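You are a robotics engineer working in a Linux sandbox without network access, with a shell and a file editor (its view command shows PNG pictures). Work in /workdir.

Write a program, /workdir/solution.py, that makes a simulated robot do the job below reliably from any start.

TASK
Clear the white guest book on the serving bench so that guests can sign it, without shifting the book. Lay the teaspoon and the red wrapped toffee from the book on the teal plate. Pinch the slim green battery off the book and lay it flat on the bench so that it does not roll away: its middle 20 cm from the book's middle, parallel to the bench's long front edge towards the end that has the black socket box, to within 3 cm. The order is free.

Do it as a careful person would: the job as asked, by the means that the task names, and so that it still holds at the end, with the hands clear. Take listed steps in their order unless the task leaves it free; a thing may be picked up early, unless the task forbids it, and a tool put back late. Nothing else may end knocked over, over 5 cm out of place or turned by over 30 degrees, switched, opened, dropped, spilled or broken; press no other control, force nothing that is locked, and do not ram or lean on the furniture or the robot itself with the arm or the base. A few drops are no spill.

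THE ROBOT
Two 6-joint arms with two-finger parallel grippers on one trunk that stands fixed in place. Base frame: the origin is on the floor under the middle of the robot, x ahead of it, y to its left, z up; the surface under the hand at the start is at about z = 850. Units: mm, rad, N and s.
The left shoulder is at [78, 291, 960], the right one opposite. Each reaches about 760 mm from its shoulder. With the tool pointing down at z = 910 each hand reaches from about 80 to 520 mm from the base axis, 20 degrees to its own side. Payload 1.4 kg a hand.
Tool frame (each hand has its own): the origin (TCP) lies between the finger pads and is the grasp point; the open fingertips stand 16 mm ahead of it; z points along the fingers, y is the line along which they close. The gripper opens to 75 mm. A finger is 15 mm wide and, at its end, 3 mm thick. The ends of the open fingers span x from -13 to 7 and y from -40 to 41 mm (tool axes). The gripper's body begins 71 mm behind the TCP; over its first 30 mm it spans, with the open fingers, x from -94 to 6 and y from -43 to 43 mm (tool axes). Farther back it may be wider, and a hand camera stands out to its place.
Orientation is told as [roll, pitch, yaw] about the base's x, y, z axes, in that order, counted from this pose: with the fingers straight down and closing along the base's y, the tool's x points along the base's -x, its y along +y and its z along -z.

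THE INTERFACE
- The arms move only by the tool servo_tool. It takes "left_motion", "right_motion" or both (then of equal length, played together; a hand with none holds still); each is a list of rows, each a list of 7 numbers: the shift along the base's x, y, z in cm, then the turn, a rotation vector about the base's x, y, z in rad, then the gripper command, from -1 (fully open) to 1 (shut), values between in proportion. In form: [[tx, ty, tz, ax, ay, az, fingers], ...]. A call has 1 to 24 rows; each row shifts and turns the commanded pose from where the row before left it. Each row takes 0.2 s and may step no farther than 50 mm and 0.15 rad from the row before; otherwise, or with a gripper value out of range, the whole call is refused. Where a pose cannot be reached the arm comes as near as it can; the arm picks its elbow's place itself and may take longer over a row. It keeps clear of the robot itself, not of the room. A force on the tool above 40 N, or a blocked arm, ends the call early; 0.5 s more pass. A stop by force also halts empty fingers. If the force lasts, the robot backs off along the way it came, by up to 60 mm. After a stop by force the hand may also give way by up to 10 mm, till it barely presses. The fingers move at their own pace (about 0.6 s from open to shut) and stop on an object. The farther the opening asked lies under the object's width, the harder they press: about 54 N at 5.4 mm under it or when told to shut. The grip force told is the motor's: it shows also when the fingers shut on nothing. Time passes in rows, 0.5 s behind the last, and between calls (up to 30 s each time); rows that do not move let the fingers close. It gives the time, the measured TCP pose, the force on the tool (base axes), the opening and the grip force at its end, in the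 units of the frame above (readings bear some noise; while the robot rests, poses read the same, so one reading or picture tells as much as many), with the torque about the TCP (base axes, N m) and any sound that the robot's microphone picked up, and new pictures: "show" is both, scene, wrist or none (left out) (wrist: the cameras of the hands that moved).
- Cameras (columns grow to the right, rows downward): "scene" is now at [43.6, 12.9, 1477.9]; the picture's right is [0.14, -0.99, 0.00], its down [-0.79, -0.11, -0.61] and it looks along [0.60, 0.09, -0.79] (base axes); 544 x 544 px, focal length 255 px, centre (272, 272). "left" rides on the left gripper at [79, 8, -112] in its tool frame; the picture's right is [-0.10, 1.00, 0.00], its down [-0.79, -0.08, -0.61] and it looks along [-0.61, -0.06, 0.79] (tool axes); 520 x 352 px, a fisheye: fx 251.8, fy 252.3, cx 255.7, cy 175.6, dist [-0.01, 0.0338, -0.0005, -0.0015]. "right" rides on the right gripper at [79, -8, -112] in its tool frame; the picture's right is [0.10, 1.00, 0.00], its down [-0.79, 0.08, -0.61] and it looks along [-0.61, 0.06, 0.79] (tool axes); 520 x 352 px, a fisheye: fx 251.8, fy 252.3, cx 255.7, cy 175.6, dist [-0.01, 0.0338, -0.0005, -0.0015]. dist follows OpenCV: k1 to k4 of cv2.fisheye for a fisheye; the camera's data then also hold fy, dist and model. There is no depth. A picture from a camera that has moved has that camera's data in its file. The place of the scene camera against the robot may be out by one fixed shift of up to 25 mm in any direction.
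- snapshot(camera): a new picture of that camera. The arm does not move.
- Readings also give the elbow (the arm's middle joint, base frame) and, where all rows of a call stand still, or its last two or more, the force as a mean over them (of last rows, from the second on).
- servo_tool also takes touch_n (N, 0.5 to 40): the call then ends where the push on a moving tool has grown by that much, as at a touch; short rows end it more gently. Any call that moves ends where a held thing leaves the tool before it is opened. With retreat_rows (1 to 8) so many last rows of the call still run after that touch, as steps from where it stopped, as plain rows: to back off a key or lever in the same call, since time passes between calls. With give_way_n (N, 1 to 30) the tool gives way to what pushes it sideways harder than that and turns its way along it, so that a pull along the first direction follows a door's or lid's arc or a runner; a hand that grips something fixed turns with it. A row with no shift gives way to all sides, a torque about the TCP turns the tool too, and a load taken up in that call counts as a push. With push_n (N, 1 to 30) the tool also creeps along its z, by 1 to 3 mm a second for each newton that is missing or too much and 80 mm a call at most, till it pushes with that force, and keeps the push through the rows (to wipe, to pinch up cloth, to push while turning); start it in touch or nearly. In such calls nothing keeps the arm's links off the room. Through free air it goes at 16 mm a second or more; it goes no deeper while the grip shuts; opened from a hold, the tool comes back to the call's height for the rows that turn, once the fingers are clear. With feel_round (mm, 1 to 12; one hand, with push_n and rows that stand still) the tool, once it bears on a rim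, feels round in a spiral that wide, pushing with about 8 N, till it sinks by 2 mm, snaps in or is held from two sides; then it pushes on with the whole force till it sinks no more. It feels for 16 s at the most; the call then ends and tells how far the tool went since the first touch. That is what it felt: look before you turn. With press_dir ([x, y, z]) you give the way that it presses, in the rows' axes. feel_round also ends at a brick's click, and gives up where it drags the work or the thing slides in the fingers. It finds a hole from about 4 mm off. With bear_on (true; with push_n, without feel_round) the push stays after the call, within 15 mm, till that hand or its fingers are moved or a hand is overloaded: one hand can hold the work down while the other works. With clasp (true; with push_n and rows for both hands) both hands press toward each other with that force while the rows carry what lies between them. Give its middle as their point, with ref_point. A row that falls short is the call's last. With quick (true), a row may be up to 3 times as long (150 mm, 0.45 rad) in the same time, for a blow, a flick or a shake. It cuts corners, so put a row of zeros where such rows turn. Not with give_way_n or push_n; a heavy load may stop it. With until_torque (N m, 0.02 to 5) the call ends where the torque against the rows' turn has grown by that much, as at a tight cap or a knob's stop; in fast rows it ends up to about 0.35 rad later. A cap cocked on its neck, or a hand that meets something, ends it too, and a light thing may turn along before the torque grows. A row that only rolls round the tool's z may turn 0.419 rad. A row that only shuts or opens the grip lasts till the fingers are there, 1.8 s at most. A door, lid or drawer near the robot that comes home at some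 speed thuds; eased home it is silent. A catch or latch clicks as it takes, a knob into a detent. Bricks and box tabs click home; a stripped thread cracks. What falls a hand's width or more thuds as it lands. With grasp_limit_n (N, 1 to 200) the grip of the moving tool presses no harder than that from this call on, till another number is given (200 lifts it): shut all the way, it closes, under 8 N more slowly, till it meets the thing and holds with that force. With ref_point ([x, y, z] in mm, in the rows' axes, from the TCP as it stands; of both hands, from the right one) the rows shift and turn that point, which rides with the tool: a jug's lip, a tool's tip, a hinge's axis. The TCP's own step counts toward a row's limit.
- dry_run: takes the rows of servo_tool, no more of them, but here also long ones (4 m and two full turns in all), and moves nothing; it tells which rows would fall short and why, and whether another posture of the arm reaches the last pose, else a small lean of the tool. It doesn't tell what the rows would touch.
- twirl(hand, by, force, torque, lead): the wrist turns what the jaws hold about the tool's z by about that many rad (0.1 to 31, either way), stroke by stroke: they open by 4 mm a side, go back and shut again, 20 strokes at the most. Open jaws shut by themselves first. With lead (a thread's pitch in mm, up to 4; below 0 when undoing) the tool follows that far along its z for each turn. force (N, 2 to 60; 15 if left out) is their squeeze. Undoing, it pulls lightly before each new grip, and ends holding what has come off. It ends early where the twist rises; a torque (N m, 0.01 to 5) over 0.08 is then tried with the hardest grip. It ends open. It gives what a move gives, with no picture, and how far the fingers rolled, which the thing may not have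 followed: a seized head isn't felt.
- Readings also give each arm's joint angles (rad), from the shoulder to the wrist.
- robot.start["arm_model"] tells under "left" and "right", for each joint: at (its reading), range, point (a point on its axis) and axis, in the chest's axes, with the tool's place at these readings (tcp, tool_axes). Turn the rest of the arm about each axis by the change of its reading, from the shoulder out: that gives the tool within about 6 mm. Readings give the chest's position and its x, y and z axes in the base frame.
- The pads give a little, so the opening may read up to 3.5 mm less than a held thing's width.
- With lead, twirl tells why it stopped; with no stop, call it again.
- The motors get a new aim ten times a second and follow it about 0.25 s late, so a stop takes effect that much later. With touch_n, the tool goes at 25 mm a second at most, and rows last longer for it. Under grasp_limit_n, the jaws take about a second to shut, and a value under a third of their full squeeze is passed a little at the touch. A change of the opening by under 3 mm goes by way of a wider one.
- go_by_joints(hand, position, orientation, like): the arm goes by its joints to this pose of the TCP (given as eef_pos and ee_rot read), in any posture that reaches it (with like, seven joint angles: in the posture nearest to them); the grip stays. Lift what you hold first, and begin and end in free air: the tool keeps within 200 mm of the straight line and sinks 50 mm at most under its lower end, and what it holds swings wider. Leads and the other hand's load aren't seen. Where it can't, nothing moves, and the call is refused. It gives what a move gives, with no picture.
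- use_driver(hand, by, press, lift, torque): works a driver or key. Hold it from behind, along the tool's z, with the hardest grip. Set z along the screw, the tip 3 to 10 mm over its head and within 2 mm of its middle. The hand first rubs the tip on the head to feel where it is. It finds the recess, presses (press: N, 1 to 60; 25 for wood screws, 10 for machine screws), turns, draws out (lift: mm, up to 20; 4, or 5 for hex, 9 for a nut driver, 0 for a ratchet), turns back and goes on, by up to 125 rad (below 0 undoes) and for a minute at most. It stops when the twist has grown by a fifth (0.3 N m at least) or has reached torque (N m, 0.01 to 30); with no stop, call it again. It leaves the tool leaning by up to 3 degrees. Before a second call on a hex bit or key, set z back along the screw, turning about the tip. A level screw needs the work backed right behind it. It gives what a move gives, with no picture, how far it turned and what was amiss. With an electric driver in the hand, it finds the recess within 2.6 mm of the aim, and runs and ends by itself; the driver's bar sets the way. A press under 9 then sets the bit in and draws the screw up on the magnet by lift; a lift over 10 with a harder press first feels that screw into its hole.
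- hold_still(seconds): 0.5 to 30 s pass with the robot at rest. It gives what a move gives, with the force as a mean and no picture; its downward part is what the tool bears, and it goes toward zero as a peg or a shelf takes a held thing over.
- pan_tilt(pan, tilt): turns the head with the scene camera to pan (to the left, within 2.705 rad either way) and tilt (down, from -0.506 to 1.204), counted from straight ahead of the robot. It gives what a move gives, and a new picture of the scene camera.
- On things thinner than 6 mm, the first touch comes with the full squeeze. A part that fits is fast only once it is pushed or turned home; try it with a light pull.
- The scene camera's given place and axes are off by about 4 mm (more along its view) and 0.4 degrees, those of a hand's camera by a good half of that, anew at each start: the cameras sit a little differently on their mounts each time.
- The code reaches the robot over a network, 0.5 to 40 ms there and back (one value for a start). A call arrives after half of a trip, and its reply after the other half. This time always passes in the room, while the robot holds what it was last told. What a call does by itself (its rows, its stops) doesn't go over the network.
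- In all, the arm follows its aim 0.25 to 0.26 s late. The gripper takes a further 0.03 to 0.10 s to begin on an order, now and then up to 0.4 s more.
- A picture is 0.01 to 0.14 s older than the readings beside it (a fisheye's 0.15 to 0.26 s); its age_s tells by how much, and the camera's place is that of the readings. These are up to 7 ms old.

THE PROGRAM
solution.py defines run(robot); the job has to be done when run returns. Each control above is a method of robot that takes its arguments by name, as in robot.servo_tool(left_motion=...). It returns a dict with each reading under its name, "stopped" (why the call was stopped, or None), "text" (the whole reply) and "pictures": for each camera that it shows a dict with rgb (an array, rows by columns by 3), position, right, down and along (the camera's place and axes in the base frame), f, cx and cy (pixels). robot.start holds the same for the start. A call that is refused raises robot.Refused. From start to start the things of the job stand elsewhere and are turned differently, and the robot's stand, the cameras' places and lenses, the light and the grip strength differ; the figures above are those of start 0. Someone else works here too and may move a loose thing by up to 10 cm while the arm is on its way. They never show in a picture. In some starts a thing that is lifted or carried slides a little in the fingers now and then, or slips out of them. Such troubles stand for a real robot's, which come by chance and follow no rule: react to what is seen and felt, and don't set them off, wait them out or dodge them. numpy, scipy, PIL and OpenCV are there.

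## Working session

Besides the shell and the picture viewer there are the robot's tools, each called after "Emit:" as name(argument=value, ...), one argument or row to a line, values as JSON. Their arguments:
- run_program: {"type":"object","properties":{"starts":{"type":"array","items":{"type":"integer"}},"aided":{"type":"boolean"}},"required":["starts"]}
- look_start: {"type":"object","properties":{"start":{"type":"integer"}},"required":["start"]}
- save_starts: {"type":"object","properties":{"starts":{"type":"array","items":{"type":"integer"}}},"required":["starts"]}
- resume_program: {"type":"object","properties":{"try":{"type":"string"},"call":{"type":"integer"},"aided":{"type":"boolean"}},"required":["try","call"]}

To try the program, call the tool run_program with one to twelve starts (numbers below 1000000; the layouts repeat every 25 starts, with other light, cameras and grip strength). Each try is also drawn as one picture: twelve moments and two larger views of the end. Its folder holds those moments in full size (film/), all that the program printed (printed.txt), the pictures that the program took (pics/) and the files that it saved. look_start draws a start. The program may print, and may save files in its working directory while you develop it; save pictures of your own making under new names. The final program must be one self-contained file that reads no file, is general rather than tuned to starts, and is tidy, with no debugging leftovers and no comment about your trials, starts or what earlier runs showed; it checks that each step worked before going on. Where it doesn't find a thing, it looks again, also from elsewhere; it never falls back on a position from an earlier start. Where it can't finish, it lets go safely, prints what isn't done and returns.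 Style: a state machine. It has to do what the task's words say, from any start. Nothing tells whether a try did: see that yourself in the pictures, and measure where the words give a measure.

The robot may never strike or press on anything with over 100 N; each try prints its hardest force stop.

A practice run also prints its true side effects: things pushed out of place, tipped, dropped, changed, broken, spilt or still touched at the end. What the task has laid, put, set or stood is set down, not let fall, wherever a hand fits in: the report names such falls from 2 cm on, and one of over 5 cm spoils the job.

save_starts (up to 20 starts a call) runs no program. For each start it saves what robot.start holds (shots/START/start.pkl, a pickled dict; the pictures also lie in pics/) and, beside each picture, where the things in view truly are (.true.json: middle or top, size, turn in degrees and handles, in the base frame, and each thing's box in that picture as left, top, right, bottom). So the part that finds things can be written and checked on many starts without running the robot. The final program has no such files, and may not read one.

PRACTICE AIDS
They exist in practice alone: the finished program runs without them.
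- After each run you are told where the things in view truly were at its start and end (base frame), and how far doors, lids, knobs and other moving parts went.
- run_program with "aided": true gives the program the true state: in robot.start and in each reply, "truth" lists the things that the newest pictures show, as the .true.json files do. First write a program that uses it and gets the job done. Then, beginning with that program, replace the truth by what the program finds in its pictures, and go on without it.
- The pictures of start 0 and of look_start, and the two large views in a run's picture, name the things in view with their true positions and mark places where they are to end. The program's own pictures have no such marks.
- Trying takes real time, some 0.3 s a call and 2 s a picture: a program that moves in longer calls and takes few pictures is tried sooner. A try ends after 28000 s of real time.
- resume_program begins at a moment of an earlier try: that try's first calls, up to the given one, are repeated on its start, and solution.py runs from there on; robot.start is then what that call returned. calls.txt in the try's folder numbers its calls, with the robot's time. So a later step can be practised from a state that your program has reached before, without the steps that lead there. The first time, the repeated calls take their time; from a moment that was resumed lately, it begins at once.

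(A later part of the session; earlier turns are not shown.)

View /workdir/pics/ov.png

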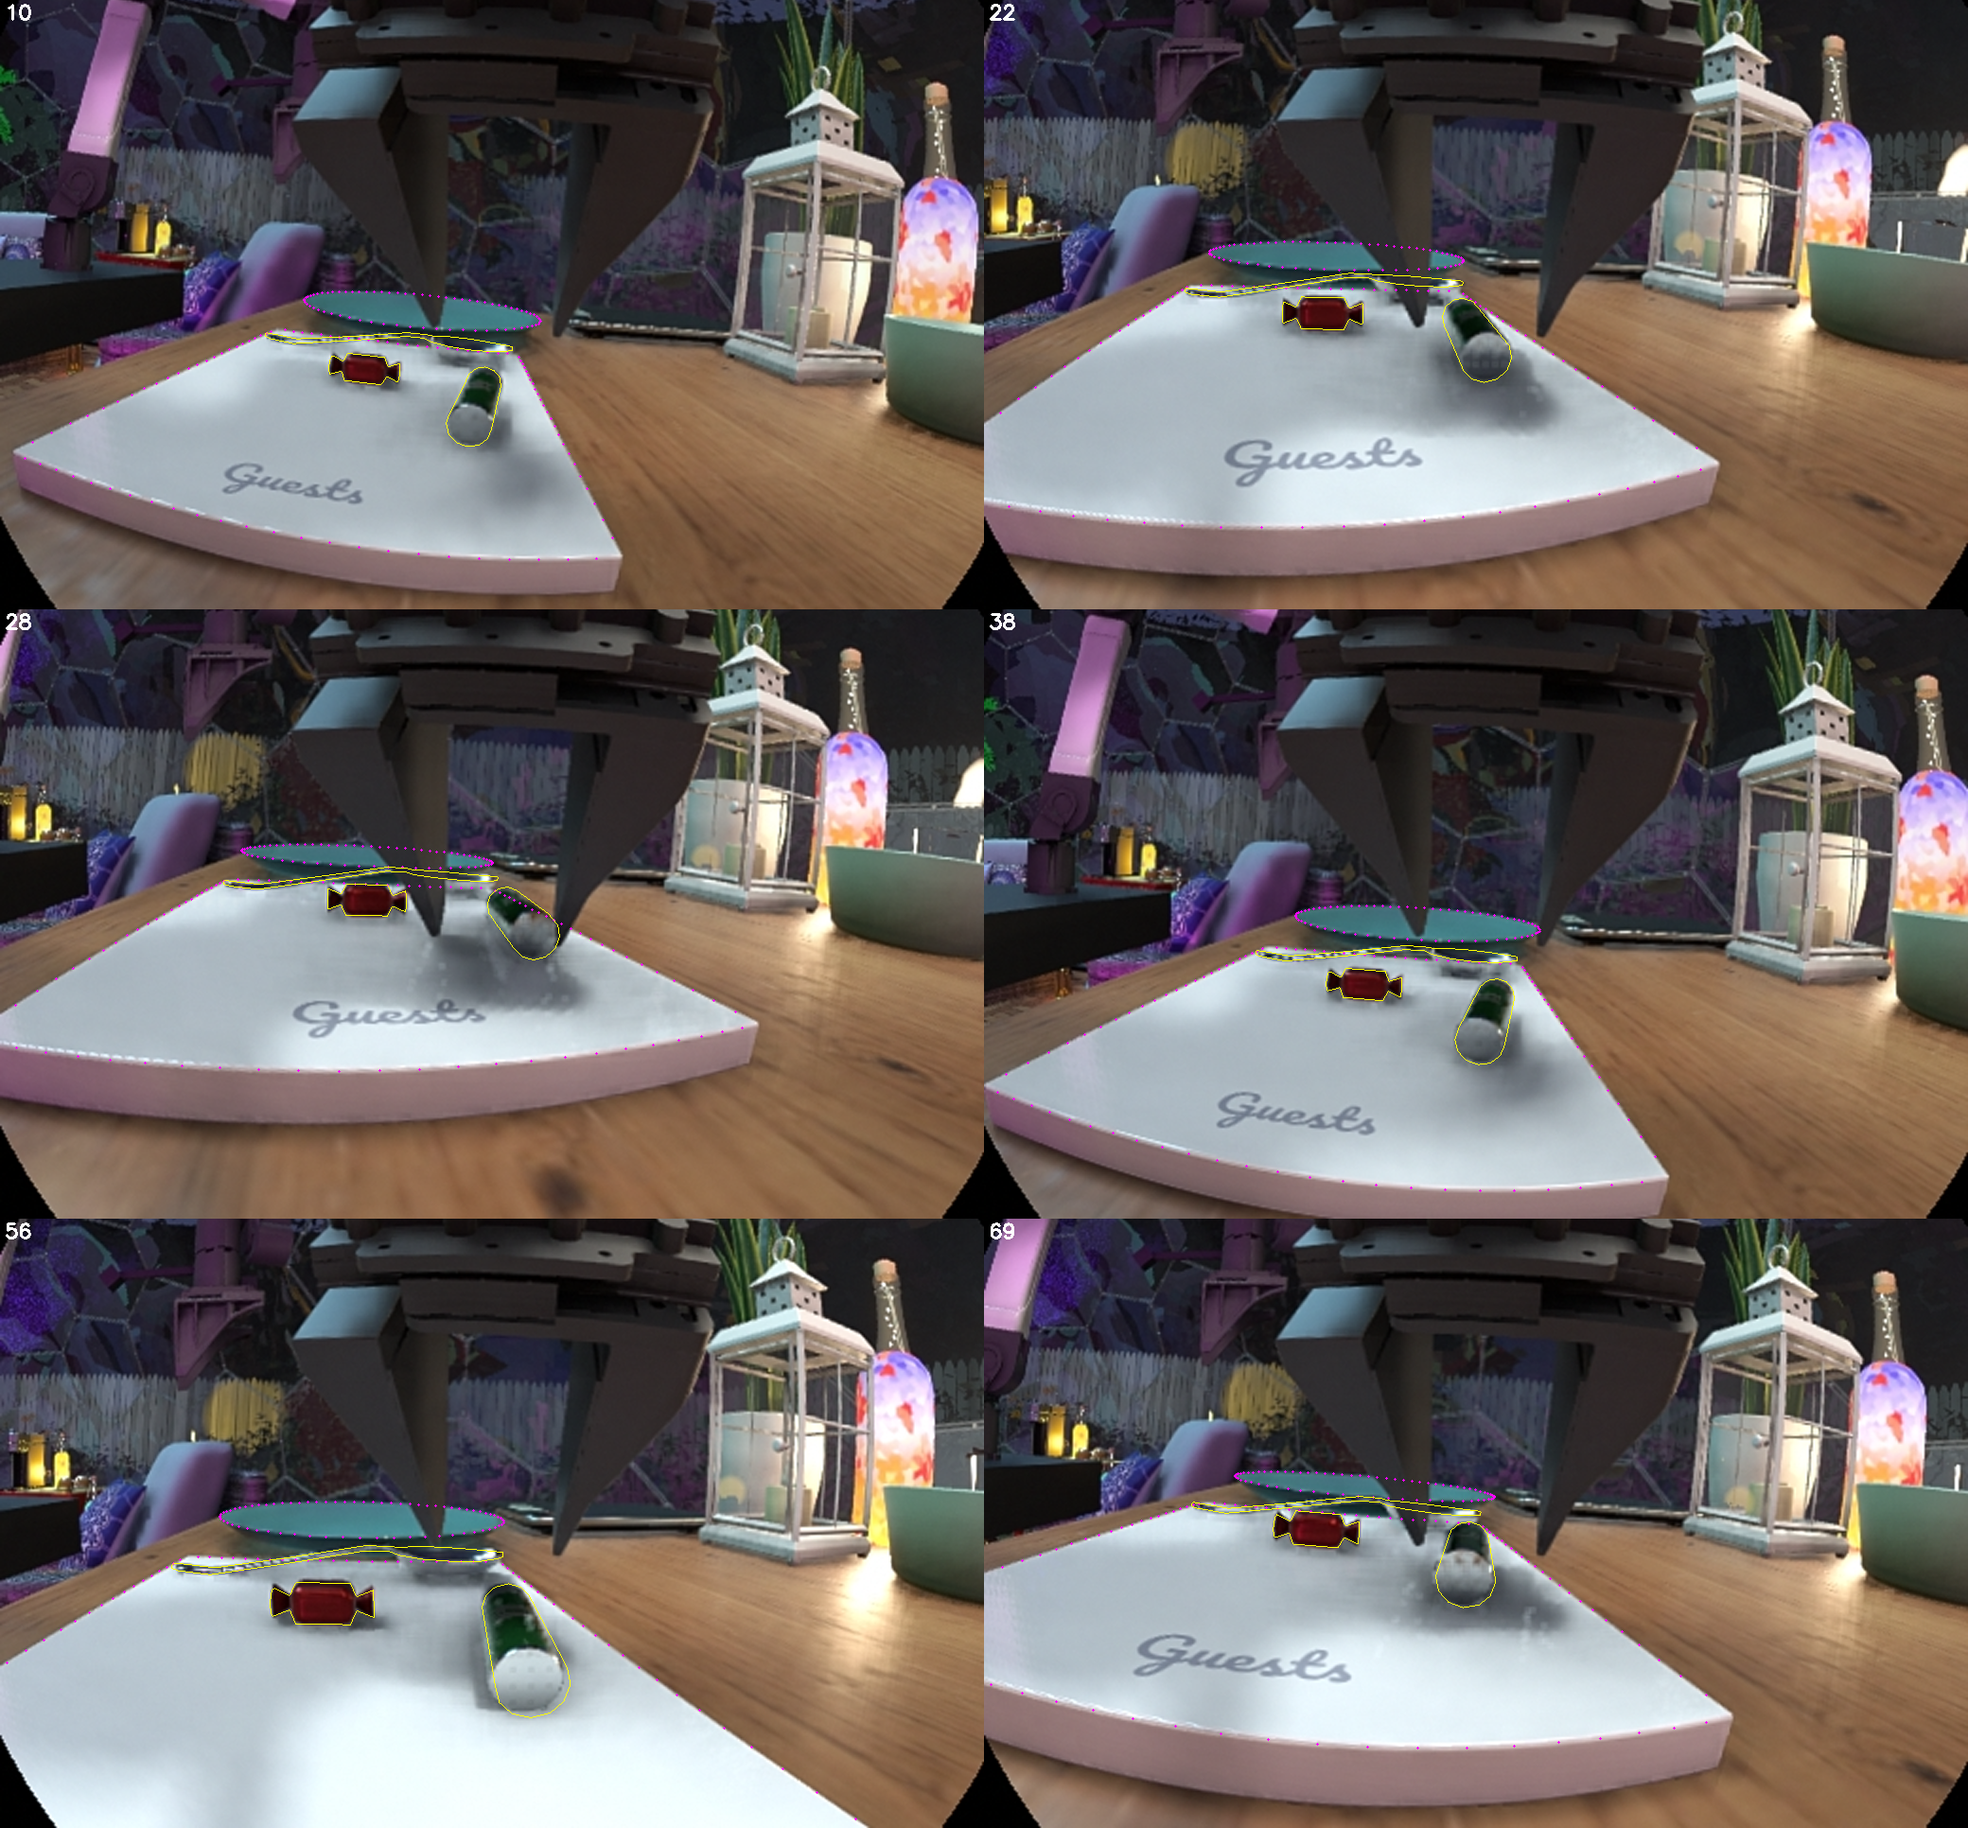

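Emit:
run_program(
  starts=[52,53,54,55,56,57,58,59,60,61,62,63],
  aided=true,
)

```text
start 52: the program ran to its end; ended at 202 s after 140 calls; force stops 0; side effects: none; picture: runs/030_start52/film.png
truly, at the start (base frame, mm): teaspoon middle [532.0, 49.0, 868.0], turned 0.0 degrees; side plate middle [471.0, 235.0, 860.0], turned 165.0 degrees; wrapped toffee middle [532.0, -6.0, 867.0], turned 0.0 degrees; aa battery middle [532.0, -81.0, 868.0], turned 0.0 degrees; serving bench left end top [510.0, 0.0, 850.0], turned 0.0 degrees; guest book middle [532.0, -21.0, 855.0], turned 0.0 degrees
truly, at the end (base frame, mm): teaspoon middle [481.0, 236.0, 864.0], turned -1.0 degrees; side plate middle [471.0, 235.0, 860.0], turned 165.0 degrees; wrapped toffee middle [473.0, 188.0, 862.0], turned -1.0 degrees; aa battery middle [538.0, -224.0, 857.0], turned -4.0 degrees; serving bench left end top [510.0, 0.0, 850.0], turned 0.0 degrees; tea bag middle [665.0, -515.0, 853.0]; tea bag middle [675.0, -440.0, 853.0]; kitchen scale tare button middle [674.0, 290.0, 869.0], slid to -0.0 (shut 0.0, open 2.0)
truly, parts that move: top serving bench drawer slides from 0 (shut) to 638 (open) mm: 0 at the start, 0 to 0 on the way, 0 at the end; white lantern door turns from 0 (shut) to 120 (open) degrees: 0 at the start, 0 to 0 on the way, 0 at the end; kitchen scale tare button slides from 0 (shut) to 2 (open) mm: -0 at the start, -0 to -0 on the way, -0 at the end; white lantern carry ring turns from 0 (shut) to 95 (open) degrees: 0 at the start, 0 to 0 on the way, 0 at the end; left serving bench door turns from 0 (shut) to 108 (open) degrees: 0 at the start, 0 to 0 on the way, 0 at the end
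approach: the battery isn't where it was
Done: the book is clear and all things are in place.

start 53: the program ran to its end; ended at 188 s after 132 calls; force stops 0; side effects: none; picture: runs/030_start53/film.png
truly, at the start (base frame, mm): teaspoon middle [525.0, 132.0, 868.0], turned 0.0 degrees; side plate middle [466.0, 300.0, 860.0], turned 89.0 degrees; wrapped toffee middle [525.0, 77.0, 867.0], turned 0.0 degrees; aa battery middle [525.0, 2.0, 868.0], turned 0.0 degrees; serving bench left end top [510.0, 50.0, 850.0], turned 0.0 degrees; tea bag middle [675.0, -390.0, 853.0]; tea bag middle [665.0, -465.0, 853.0]; guest book middle [525.0, 62.0, 855.0], turned 0.0 degrees; top serving bench drawer middle [657.0, -250.0, 660.0], slid to 0.0 (shut 0.0, open 638.0); mug middle [730.0, -540.0, 897.0], turned -110.0 degrees; milk jug middle [830.0, -380.0, 900.0], turned -100.0 degrees
truly, at the end (base frame, mm): teaspoon middle [476.0, 301.0, 864.0], turned -1.0 degrees; side plate middle [466.0, 300.0, 860.0], turned 89.0 degrees; wrapped toffee middle [466.0, 255.0, 862.0], turned 1.0 degrees; aa battery middle [531.0, -139.0, 857.0], turned 1.0 degrees; serving bench left end top [510.0, 50.0, 850.0], turned 0.0 degrees; tea bag middle [665.0, -465.0, 853.0]; tea bag middle [675.0, -390.0, 853.0]; kitchen scale tare button middle [674.0, 340.0, 869.0], slid to -0.0 (shut 0.0, open 2.0)
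truly, parts that move: top serving bench drawer slides from 0 (shut) to 638 (open) mm: 0 at the start, 0 to 0 on the way, 0 at the end; kitchen scale tare button slides from 0 (shut) to 2 (open) mm: -0 at the start, -0 to -0 on the way, -0 at the end; white lantern door turns from 0 (shut) to 120 (open) degrees: 0 at the start, 0 to 0 on the way, 0 at the end; white lantern carry ring turns from 0 (shut) to 95 (open) degrees: 0 at the start, 0 to 0 on the way, 0 at the end; left serving bench door turns from 0 (shut) to 108 (open) degrees: 0 at the start, 0 to 0 on the way, 0 at the end
Done: the book is clear and all things are in place.

start 54: the program ran to its end; ended at 174 s after 120 calls; force stops 0; side effects: none; picture: runs/030_start54/film.png
truly, at the start (base frame, mm): teaspoon middle [541.0, -8.0, 868.0], turned 0.0 degrees; side plate middle [488.0, 197.0, 860.0], turned 145.0 degrees; wrapped toffee middle [541.0, -63.0, 867.0], turned 0.0 degrees; aa battery middle [541.0, -138.0, 868.0], turned 0.0 degrees; serving bench left end top [510.0, -50.0, 850.0], turned 0.0 degrees; guest book middle [541.0, -78.0, 855.0], turned 0.0 degrees
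truly, at the end (base frame, mm): teaspoon middle [500.0, 196.0, 864.0], turned -1.0 degrees; side plate middle [488.0, 197.0, 860.0], turned 145.0 degrees; wrapped toffee middle [491.0, 152.0, 862.0], turned -1.0 degrees; aa battery middle [548.0, -279.0, 857.0], turned 0.0 degrees; serving bench left end top [510.0, -50.0, 850.0], turned 0.0 degrees; tea bag middle [675.0, -490.0, 853.0]; tea bag middle [665.0, -565.0, 853.0]
truly, parts that move: top serving bench drawer slides from 0 (shut) to 638 (open) mm: 0 at the start, 0 to 0 on the way, 0 at the end; white lantern door turns from 0 (shut) to 120 (open) degrees: 0 at the start, 0 to 0 on the way, 0 at the end; white lantern carry ring turns from 0 (shut) to 95 (open) degrees: 0 at the start, 0 to 0 on the way, 0 at the end; kitchen scale tare button slides from 0 (shut) to 2 (open) mm: -0 at the start, -0 to -0 on the way, -0 at the end; left serving bench door turns from 0 (shut) to 108 (open) degrees: 0 at the start, 0 to 0 on the way, 0 at the end
Done: the book is clear and all things are in place.

start 55: the program ran to its end; ended at 190 s after 132 calls; force stops 0; side effects: none; picture: runs/030_start55/film.png
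truly, at the start (base frame, mm): teaspoon middle [589.0, 25.0, 868.0], turned 0.0 degrees; side plate middle [540.0, 186.0, 860.0], turned 94.0 degrees; wrapped toffee middle [589.0, -30.0, 867.0], turned 0.0 degrees; aa battery middle [589.0, -105.0, 868.0], turned 0.0 degrees; serving bench left end top [560.0, -50.0, 850.0], turned 0.0 degrees; guest book middle [589.0, -45.0, 855.0], turned 0.0 degrees
truly, at the end (base frame, mm): teaspoon middle [558.0, 186.0, 865.0], turned 1.0 degrees; side plate middle [540.0, 186.0, 860.0], turned 94.0 degrees; wrapped toffee middle [542.0, 141.0, 862.0], turned 1.0 degrees; aa battery middle [591.0, -245.0, 857.0], turned -1.0 degrees; serving bench left end top [560.0, -50.0, 850.0], turned 0.0 degrees
truly, parts that move: white lantern door turns from 0 (shut) to 120 (open) degrees: 0 at the start, 0 to 0 on the way, 0 at the end; top serving bench drawer slides from 0 (shut) to 638 (open) mm: 0 at the start, 0 to 0 on the way, 0 at the end; white lantern carry ring turns from 0 (shut) to 95 (open) degrees: 0 at the start, 0 to 0 on the way, 0 at the end; kitchen scale tare button slides from 0 (shut) to 2 (open) mm: -0 at the start, -0 to -0 on the way, -0 at the end; left serving bench door turns from 0 (shut) to 108 (open) degrees: 0 at the start, 0 to 0 on the way, 0 at the end
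Done: the book is clear and all things are in place.

start 56: the program ran to its end; ended at 171 s after 125 calls; force stops 0; side effects: none; picture: runs/030_start56/film.png
truly, at the start (base frame, mm): teaspoon middle [579.0, 129.0, 868.0], turned 0.0 degrees; side plate middle [531.0, 302.0, 860.0], turned -74.0 degrees; wrapped toffee middle [579.0, 74.0, 867.0], turned 0.0 degrees; aa battery middle [579.0, -1.0, 868.0], turned 0.0 degrees; serving bench left end top [560.0, 50.0, 850.0], turned 0.0 degrees; tea bag middle [725.0, -390.0, 853.0]; tea bag middle [715.0, -465.0, 853.0]; top serving bench drawer middle [707.0, -250.0, 660.0], slid to 0.0 (shut 0.0, open 638.0); guest book middle [579.0, 59.0, 855.0], turned 0.0 degrees; mug middle [780.0, -540.0, 897.0], turned -110.0 degrees
truly, at the end (base frame, mm): teaspoon middle [540.0, 302.0, 864.0], turned 0.0 degrees; side plate middle [531.0, 302.0, 860.0], turned -74.0 degrees; wrapped toffee middle [532.0, 257.0, 862.0], turned 0.0 degrees; aa battery middle [571.0, -142.0, 857.0], turned 1.0 degrees; serving bench left end top [560.0, 50.0, 850.0], turned 0.0 degrees; tea bag middle [715.0, -465.0, 853.0]
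truly, parts that move: top serving bench drawer slides from 0 (shut) to 638 (open) mm: 0 at the start, 0 to 0 on the way, 0 at the end; white lantern door turns from 0 (shut) to 120 (open) degrees: 0 at the start, 0 to 0 on the way, 0 at the end; kitchen scale tare button slides from 0 (shut) to 2 (open) mm: -0 at the start, -0 to -0 on the way, -0 at the end; white lantern carry ring turns from 0 (shut) to 95 (open) degrees: 0 at the start, 0 to 0 on the way, 0 at the end; left serving bench door turns from 0 (shut) to 108 (open) degrees: 0 at the start, 0 to 0 on the way, 0 at the end
Done: the book is clear and all things are in place.

start 57: the program ran to its end; ended at 213 s after 143 calls; force stops 0; side effects: none; picture: runs/030_start57/film.png
truly, at the start (base frame, mm): teaspoon middle [534.0, 60.0, 868.0], turned 0.0 degrees; side plate middle [475.0, 250.0, 860.0], turned -84.0 degrees; wrapped toffee middle [534.0, 5.0, 867.0], turned 0.0 degrees; aa battery middle [534.0, -70.0, 868.0], turned 0.0 degrees; serving bench left end top [510.0, 0.0, 850.0], turned 0.0 degrees; kitchen scale tare button middle [674.0, 290.0, 869.0], slid to -0.0 (shut 0.0, open 2.0); tea bag middle [675.0, -440.0, 853.0]; guest book middle [534.0, -10.0, 855.0], turned 0.0 degrees; tea bag middle [665.0, -515.0, 853.0]; top serving bench drawer middle [657.0, -300.0, 660.0], slid to 0.0 (shut 0.0, open 638.0); kitchen scale middle [760.0, 345.0, 859.0], turned -90.0 degrees; white lantern door middle [802.0, 170.0, 942.0], turned to 0.0 degrees (shut 0.0, open 120.0); mug middle [730.0, -590.0, 897.0], turned -110.0 degrees
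truly, at the end (base frame, mm): teaspoon middle [484.0, 249.0, 863.0], turned -1.0 degrees; side plate middle [475.0, 250.0, 860.0], turned -84.0 degrees; wrapped toffee middle [478.0, 203.0, 862.0], turned 0.0 degrees; aa battery middle [540.0, -211.0, 857.0], turned 4.0 degrees; serving bench left end top [510.0, 0.0, 850.0], turned 0.0 degrees; tea bag middle [665.0, -515.0, 853.0]; tea bag middle [675.0, -440.0, 853.0]; kitchen scale tare button middle [674.0, 290.0, 869.0], slid to -0.0 (shut 0.0, open 2.0)
truly, parts that move: kitchen scale tare button slides from 0 (shut) to 2 (open) mm: -0 at the start, -0 to -0 on the way, -0 at the end; top serving bench drawer slides from 0 (shut) to 638 (open) mm: 0 at the start, 0 to 0 on the way, 0 at the end; white lantern door turns from 0 (shut) to 120 (open) degrees: 0 at the start, 0 to 0 on the way, 0 at the end; white lantern carry ring turns from 0 (shut) to 95 (open) degrees: 0 at the start, 0 to 0 on the way, 0 at the end; left serving bench door turns from 0 (shut) to 108 (open) degrees: 0 at the start, 0 to 0 on the way, 0 at the end
   !! 40.8 ["right joints allow a turn about the tool's z of: [1.571, -2.618]", 'stopped in row 6 (right hand): the held thing left the tool; the commanded pose is now the measured one']
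carry: stopped in row 6 (right hand): the held thing left the tool; the commanded pose is now the measured one
Done: the book is clear and all things are in place.

start 58: the program ran to its end; ended at 176 s after 127 calls; force stops 0; side effects: none; picture: runs/030_start58/film.png
truly, at the start (base frame, mm): teaspoon middle [482.0, 21.0, 868.0], turned 0.0 degrees; side plate middle [469.0, 201.0, 860.0], turned -93.0 degrees; wrapped toffee middle [482.0, -34.0, 867.0], turned 0.0 degrees; aa battery middle [482.0, -109.0, 868.0], turned 0.0 degrees; serving bench left end top [460.0, -50.0, 850.0], turned 0.0 degrees; guest book middle [482.0, -49.0, 855.0], turned 0.0 degrees; kitchen scale tare button middle [624.0, 240.0, 869.0], slid to -0.0 (shut 0.0, open 2.0); kitchen scale middle [710.0, 295.0, 859.0], turned -90.0 degrees
truly, at the end (base frame, mm): teaspoon middle [479.0, 200.0, 864.0], turned 0.0 degrees; side plate middle [469.0, 201.0, 860.0], turned -93.0 degrees; wrapped toffee middle [470.0, 156.0, 862.0], turned 0.0 degrees; aa battery middle [487.0, -253.0, 857.0], turned 1.0 degrees; serving bench left end top [460.0, -50.0, 850.0], turned 0.0 degrees; tea bag middle [625.0, -490.0, 853.0]; tea bag middle [615.0, -565.0, 853.0]; mug middle [680.0, -640.0, 897.0], turned -110.0 degrees
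truly, parts that move: kitchen scale tare button slides from 0 (shut) to 2 (open) mm: -0 at the start, -0 to -0 on the way, -0 at the end; top serving bench drawer slides from 0 (shut) to 638 (open) mm: 0 at the start, 0 to 0 on the way, 0 at the end; white lantern door turns from 0 (shut) to 120 (open) degrees: 0 at the start, 0 to 0 on the way, 0 at the end; white lantern carry ring turns from 0 (shut) to 95 (open) degrees: 0 at the start, 0 to 0 on the way, 0 at the end; left serving bench door turns from 0 (shut) to 108 (open) degrees: 0 at the start, 0 to 0 on the way, 0 at the end
Done: the book is clear and all things are in place.

start 59: the program ran to its end; ended at 188 s after 135 calls; force stops 0; side effects: plate was pushed out of place; picture: runs/030_start59/film.png
truly, at the start (base frame, mm): teaspoon middle [556.0, 15.0, 868.0], turned 0.0 degrees; side plate middle [520.0, 189.0, 860.0], turned -17.0 degrees; wrapped toffee middle [556.0, -40.0, 867.0], turned 0.0 degrees; aa battery middle [556.0, -115.0, 868.0], turned 0.0 degrees; serving bench left end top [560.0, -50.0, 850.0], turned 0.0 degrees; guest book middle [556.0, -55.0, 855.0], turned 0.0 degrees; kitchen scale middle [810.0, 295.0, 859.0], turned -90.0 degrees
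truly, at the end (base frame, mm): teaspoon middle [528.0, 247.0, 863.0], turned -1.0 degrees; side plate middle [519.0, 248.0, 860.0], turned -20.0 degrees; wrapped toffee middle [524.0, 202.0, 862.0], turned -1.0 degrees; aa battery middle [562.0, -257.0, 857.0], turned -1.0 degrees; serving bench left end top [560.0, -50.0, 850.0], turned 0.0 degrees
truly, parts that move: top serving bench drawer slides from 0 (shut) to 638 (open) mm: 0 at the start, 0 to 0 on the way, 0 at the end; white lantern door turns from 0 (shut) to 120 (open) degrees: 0 at the start, 0 to 0 on the way, 0 at the end; kitchen scale tare button slides from 0 (shut) to 2 (open) mm: -0 at the start, -0 to -0 on the way, -0 at the end; white lantern carry ring turns from 0 (shut) to 95 (open) degrees: 0 at the start, 0 to 0 on the way, 0 at the end; left serving bench door turns from 0 (shut) to 108 (open) degrees: 0 at the start, 0 to 0 on the way, 0 at the end
Done: the book is clear and all things are in place.

start 60: the program ran to its end; ended at 202 s after 146 calls; force stops 0; side effects: none; picture: runs/030_start60/film.png
truly, at the start (base frame, mm): teaspoon middle [478.0, 98.0, 868.0], turned 0.0 degrees; side plate middle [437.0, 279.0, 860.0], turned 7.0 degrees; wrapped toffee middle [478.0, 43.0, 867.0], turned 0.0 degrees; aa battery middle [478.0, -32.0, 868.0], turned 0.0 degrees; serving bench left end top [460.0, 50.0, 850.0], turned 0.0 degrees; tea bag middle [625.0, -390.0, 853.0]; tea bag middle [615.0, -465.0, 853.0]; top serving bench drawer middle [607.0, -250.0, 660.0], slid to 0.0 (shut 0.0, open 638.0); guest book middle [478.0, 28.0, 855.0], turned 0.0 degrees; mug middle [680.0, -540.0, 897.0], turned -110.0 degrees; milk jug middle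 [780.0, -380.0, 900.0], turned -100.0 degrees; sugar bowl middle [800.0, -230.0, 878.0], turned 0.0 degrees; kitchen scale tare button middle [624.0, 340.0, 869.0], slid to -0.0 (shut 0.0, open 2.0); mug middle [660.0, -670.0, 897.0], turned -60.0 degrees
truly, at the end (base frame, mm): teaspoon middle [445.0, 279.0, 863.0], turned -1.0 degrees; side plate middle [437.0, 279.0, 860.0], turned 7.0 degrees; wrapped toffee middle [439.0, 233.0, 862.0], turned -1.0 degrees; aa battery middle [481.0, -174.0, 857.0], turned -2.0 degrees; serving bench left end top [460.0, 50.0, 850.0], turned 0.0 degrees; tea bag middle [615.0, -465.0, 853.0]; tea bag middle [625.0, -390.0, 853.0]; mug middle [680.0, -540.0, 897.0], turned -110.0 degrees; mug middle [660.0, -670.0, 897.0], turned -60.0 degrees; kitchen scale middle [710.0, 395.0, 859.0], turned -90.0 degrees
truly, parts that move: top serving bench drawer slides from 0 (shut) to 638 (open) mm: 0 at the start, 0 to 0 on the way, 0 at the end; kitchen scale tare button slides from 0 (shut) to 2 (open) mm: -0 at the start, -0 to -0 on the way, -0 at the end; white lantern door turns from 0 (shut) to 120 (open) degrees: 0 at the start, 0 to 0 on the way, 0 at the end; white lantern carry ring turns from 0 (shut) to 95 (open) degrees: 0 at the start, 0 to 0 on the way, 0 at the end; left serving bench door turns from 0 (shut) to 108 (open) degrees: 0 at the start, 0 to 0 on the way, 0 at the end
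Done: the book is clear and all things are in place.

start 61: the program ran to its end; ended at 191 s after 142 calls; force stops 0; side effects: none; picture: runs/030_start61/film.png
truly, at the start (base frame, mm): teaspoon middle [536.0, 80.0, 868.0], turned 0.0 degrees; side plate middle [477.0, 250.0, 860.0], turned 11.0 degrees; wrapped toffee middle [536.0, 25.0, 867.0], turned 0.0 degrees; aa battery middle [536.0, -50.0, 868.0], turned 0.0 degrees; serving bench left end top [510.0, 0.0, 850.0], turned 0.0 degrees; tea bag middle [675.0, -440.0, 853.0]; guest book middle [536.0, 10.0, 855.0], turned 0.0 degrees; top serving bench drawer middle [657.0, -300.0, 660.0], slid to 0.0 (shut 0.0, open 638.0); tea bag middle [665.0, -515.0, 853.0]; mug middle [730.0, -590.0, 897.0], turned -110.0 degrees; milk jug middle [830.0, -430.0, 900.0], turned -100.0 degrees
truly, at the end (base frame, mm): teaspoon middle [485.0, 251.0, 863.0], turned 0.0 degrees; side plate middle [477.0, 250.0, 860.0], turned 11.0 degrees; wrapped toffee middle [478.0, 205.0, 862.0], turned -1.0 degrees; aa battery middle [540.0, -185.0, 857.0], turned 1.0 degrees; serving bench left end top [510.0, 0.0, 850.0], turned 0.0 degrees; tea bag middle [665.0, -515.0, 853.0]; tea bag middle [675.0, -440.0, 853.0]; kitchen scale tare button middle [674.0, 290.0, 869.0], slid to -0.0 (shut 0.0, open 2.0)
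truly, parts that move: top serving bench drawer slides from 0 (shut) to 638 (open) mm: 0 at the start, 0 to 0 on the way, 0 at the end; kitchen scale tare button slides from 0 (shut) to 2 (open) mm: -0 at the start, -0 to -0 on the way, -0 at the end; white lantern door turns from 0 (shut) to 120 (open) degrees: 0 at the start, 0 to 0 on the way, 0 at the end; white lantern carry ring turns from 0 (shut) to 95 (open) degrees: 0 at the start, 0 to 0 on the way, 0 at the end; left serving bench door turns from 0 (shut) to 108 (open) degrees: 0 at the start, 0 to 0 on the way, 0 at the end
Done: the book is clear and all things are in place.

start 62: the program ran to its end; ended at 192 s after 137 calls; force stops 0; side effects: none; picture: runs/030_start62/film.png
truly, at the start (base frame, mm): teaspoon middle [470.0, 99.0, 868.0], turned 0.0 degrees; side plate middle [411.0, 283.0, 860.0], turned 10.0 degrees; wrapped toffee middle [470.0, 44.0, 867.0], turned 0.0 degrees; aa battery middle [470.0, -31.0, 868.0], turned 0.0 degrees; serving bench left end top [460.0, 50.0, 850.0], turned 0.0 degrees; tea bag middle [625.0, -390.0, 853.0]; tea bag middle [615.0, -465.0, 853.0]; guest book middle [470.0, 29.0, 855.0], turned 0.0 degrees; top serving bench drawer middle [607.0, -250.0, 660.0], slid to 0.0 (shut 0.0, open 638.0); mug middle [680.0, -540.0, 897.0], turned -110.0 degrees; milk jug middle [780.0, -380.0, 900.0], turned -100.0 degrees; sugar bowl middle [800.0, -230.0, 878.0], turned 0.0 degrees; kitchen scale tare button middle [624.0, 340.0, 869.0], slid to -0.0 (shut 0.0, open 2.0); mug middle [660.0, -670.0, 897.0], turned -60.0 degrees
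truly, at the end (base frame, mm): teaspoon middle [420.0, 285.0, 863.0], turned 0.0 degrees; side plate middle [411.0, 283.0, 860.0], turned 10.0 degrees; wrapped toffee middle [415.0, 238.0, 862.0], turned -2.0 degrees; aa battery middle [474.0, -171.0, 857.0], turned 0.0 degrees; serving bench left end top [460.0, 50.0, 850.0], turned 0.0 degrees; tea bag middle [615.0, -465.0, 853.0]; tea bag middle [625.0, -390.0, 853.0]; mug middle [680.0, -540.0, 897.0], turned -110.0 degrees; mug middle [660.0, -670.0, 897.0], turned -60.0 degrees
truly, parts that move: top serving bench drawer slides from 0 (shut) to 638 (open) mm: 0 at the start, 0 to 0 on the way, 0 at the end; kitchen scale tare button slides from 0 (shut) to 2 (open) mm: -0 at the start, -0 to -0 on the way, -0 at the end; white lantern door turns from 0 (shut) to 120 (open) degrees: 0 at the start, 0 to 0 on the way, 0 at the end; white lantern carry ring turns from 0 (shut) to 95 (open) degrees: 0 at the start, 0 to 0 on the way, 0 at the end; left serving bench door turns from 0 (shut) to 108 (open) degrees: 0 at the start, 0 to 0 on the way, 0 at the end
Done: the book is clear and all things are in place.

start 63: the program ran to its end; ended at 202 s after 141 calls; force stops 0; side effects: none; picture: runs/030_start63/film.png
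truly, at the start (base frame, mm): teaspoon middle [558.0, 102.0, 868.0], turned 0.0 degrees; side plate middle [546.0, 273.0, 860.0], turned 87.0 degrees; wrapped toffee middle [558.0, 47.0, 867.0], turned 0.0 degrees; aa battery middle [558.0, -28.0, 868.0], turned 0.0 degrees; serving bench left end top [560.0, 50.0, 850.0], turned 0.0 degrees; tea bag middle [725.0, -390.0, 853.0]; tea bag middle [715.0, -465.0, 853.0]; guest book middle [558.0, 32.0, 855.0], turned 0.0 degrees; top serving bench drawer middle [707.0, -250.0, 660.0], slid to 0.0 (shut 0.0, open 638.0); mug middle [780.0, -540.0, 897.0], turned -110.0 degrees
truly, at the end (base frame, mm): teaspoon middle [554.0, 272.0, 863.0], turned -1.0 degrees; side plate middle [546.0, 273.0, 860.0], turned 87.0 degrees; wrapped toffee middle [549.0, 226.0, 862.0], turned 0.0 degrees; aa battery middle [561.0, -170.0, 857.0], turned -1.0 degrees; serving bench left end top [560.0, 50.0, 850.0], turned 0.0 degrees
truly, parts that move: top serving bench drawer slides from 0 (shut) to 638 (open) mm: 0 at the start, 0 to 0 on the way, 0 at the end; white lantern door turns from 0 (shut) to 120 (open) degrees: 0 at the start, 0 to 0 on the way, 0 at the end; kitchen scale tare button slides from 0 (shut) to 2 (open) mm: -0 at the start, -0 to -0 on the way, -0 at the end; white lantern carry ring turns from 0 (shut) to 95 (open) degrees: 0 at the start, 0 to 0 on the way, 0 at the end; left serving bench door turns from 0 (shut) to 108 (open) degrees: 0 at the start, 0 to 0 on the way, 0 at the end
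Done: the book is clear and all things are in place.
```

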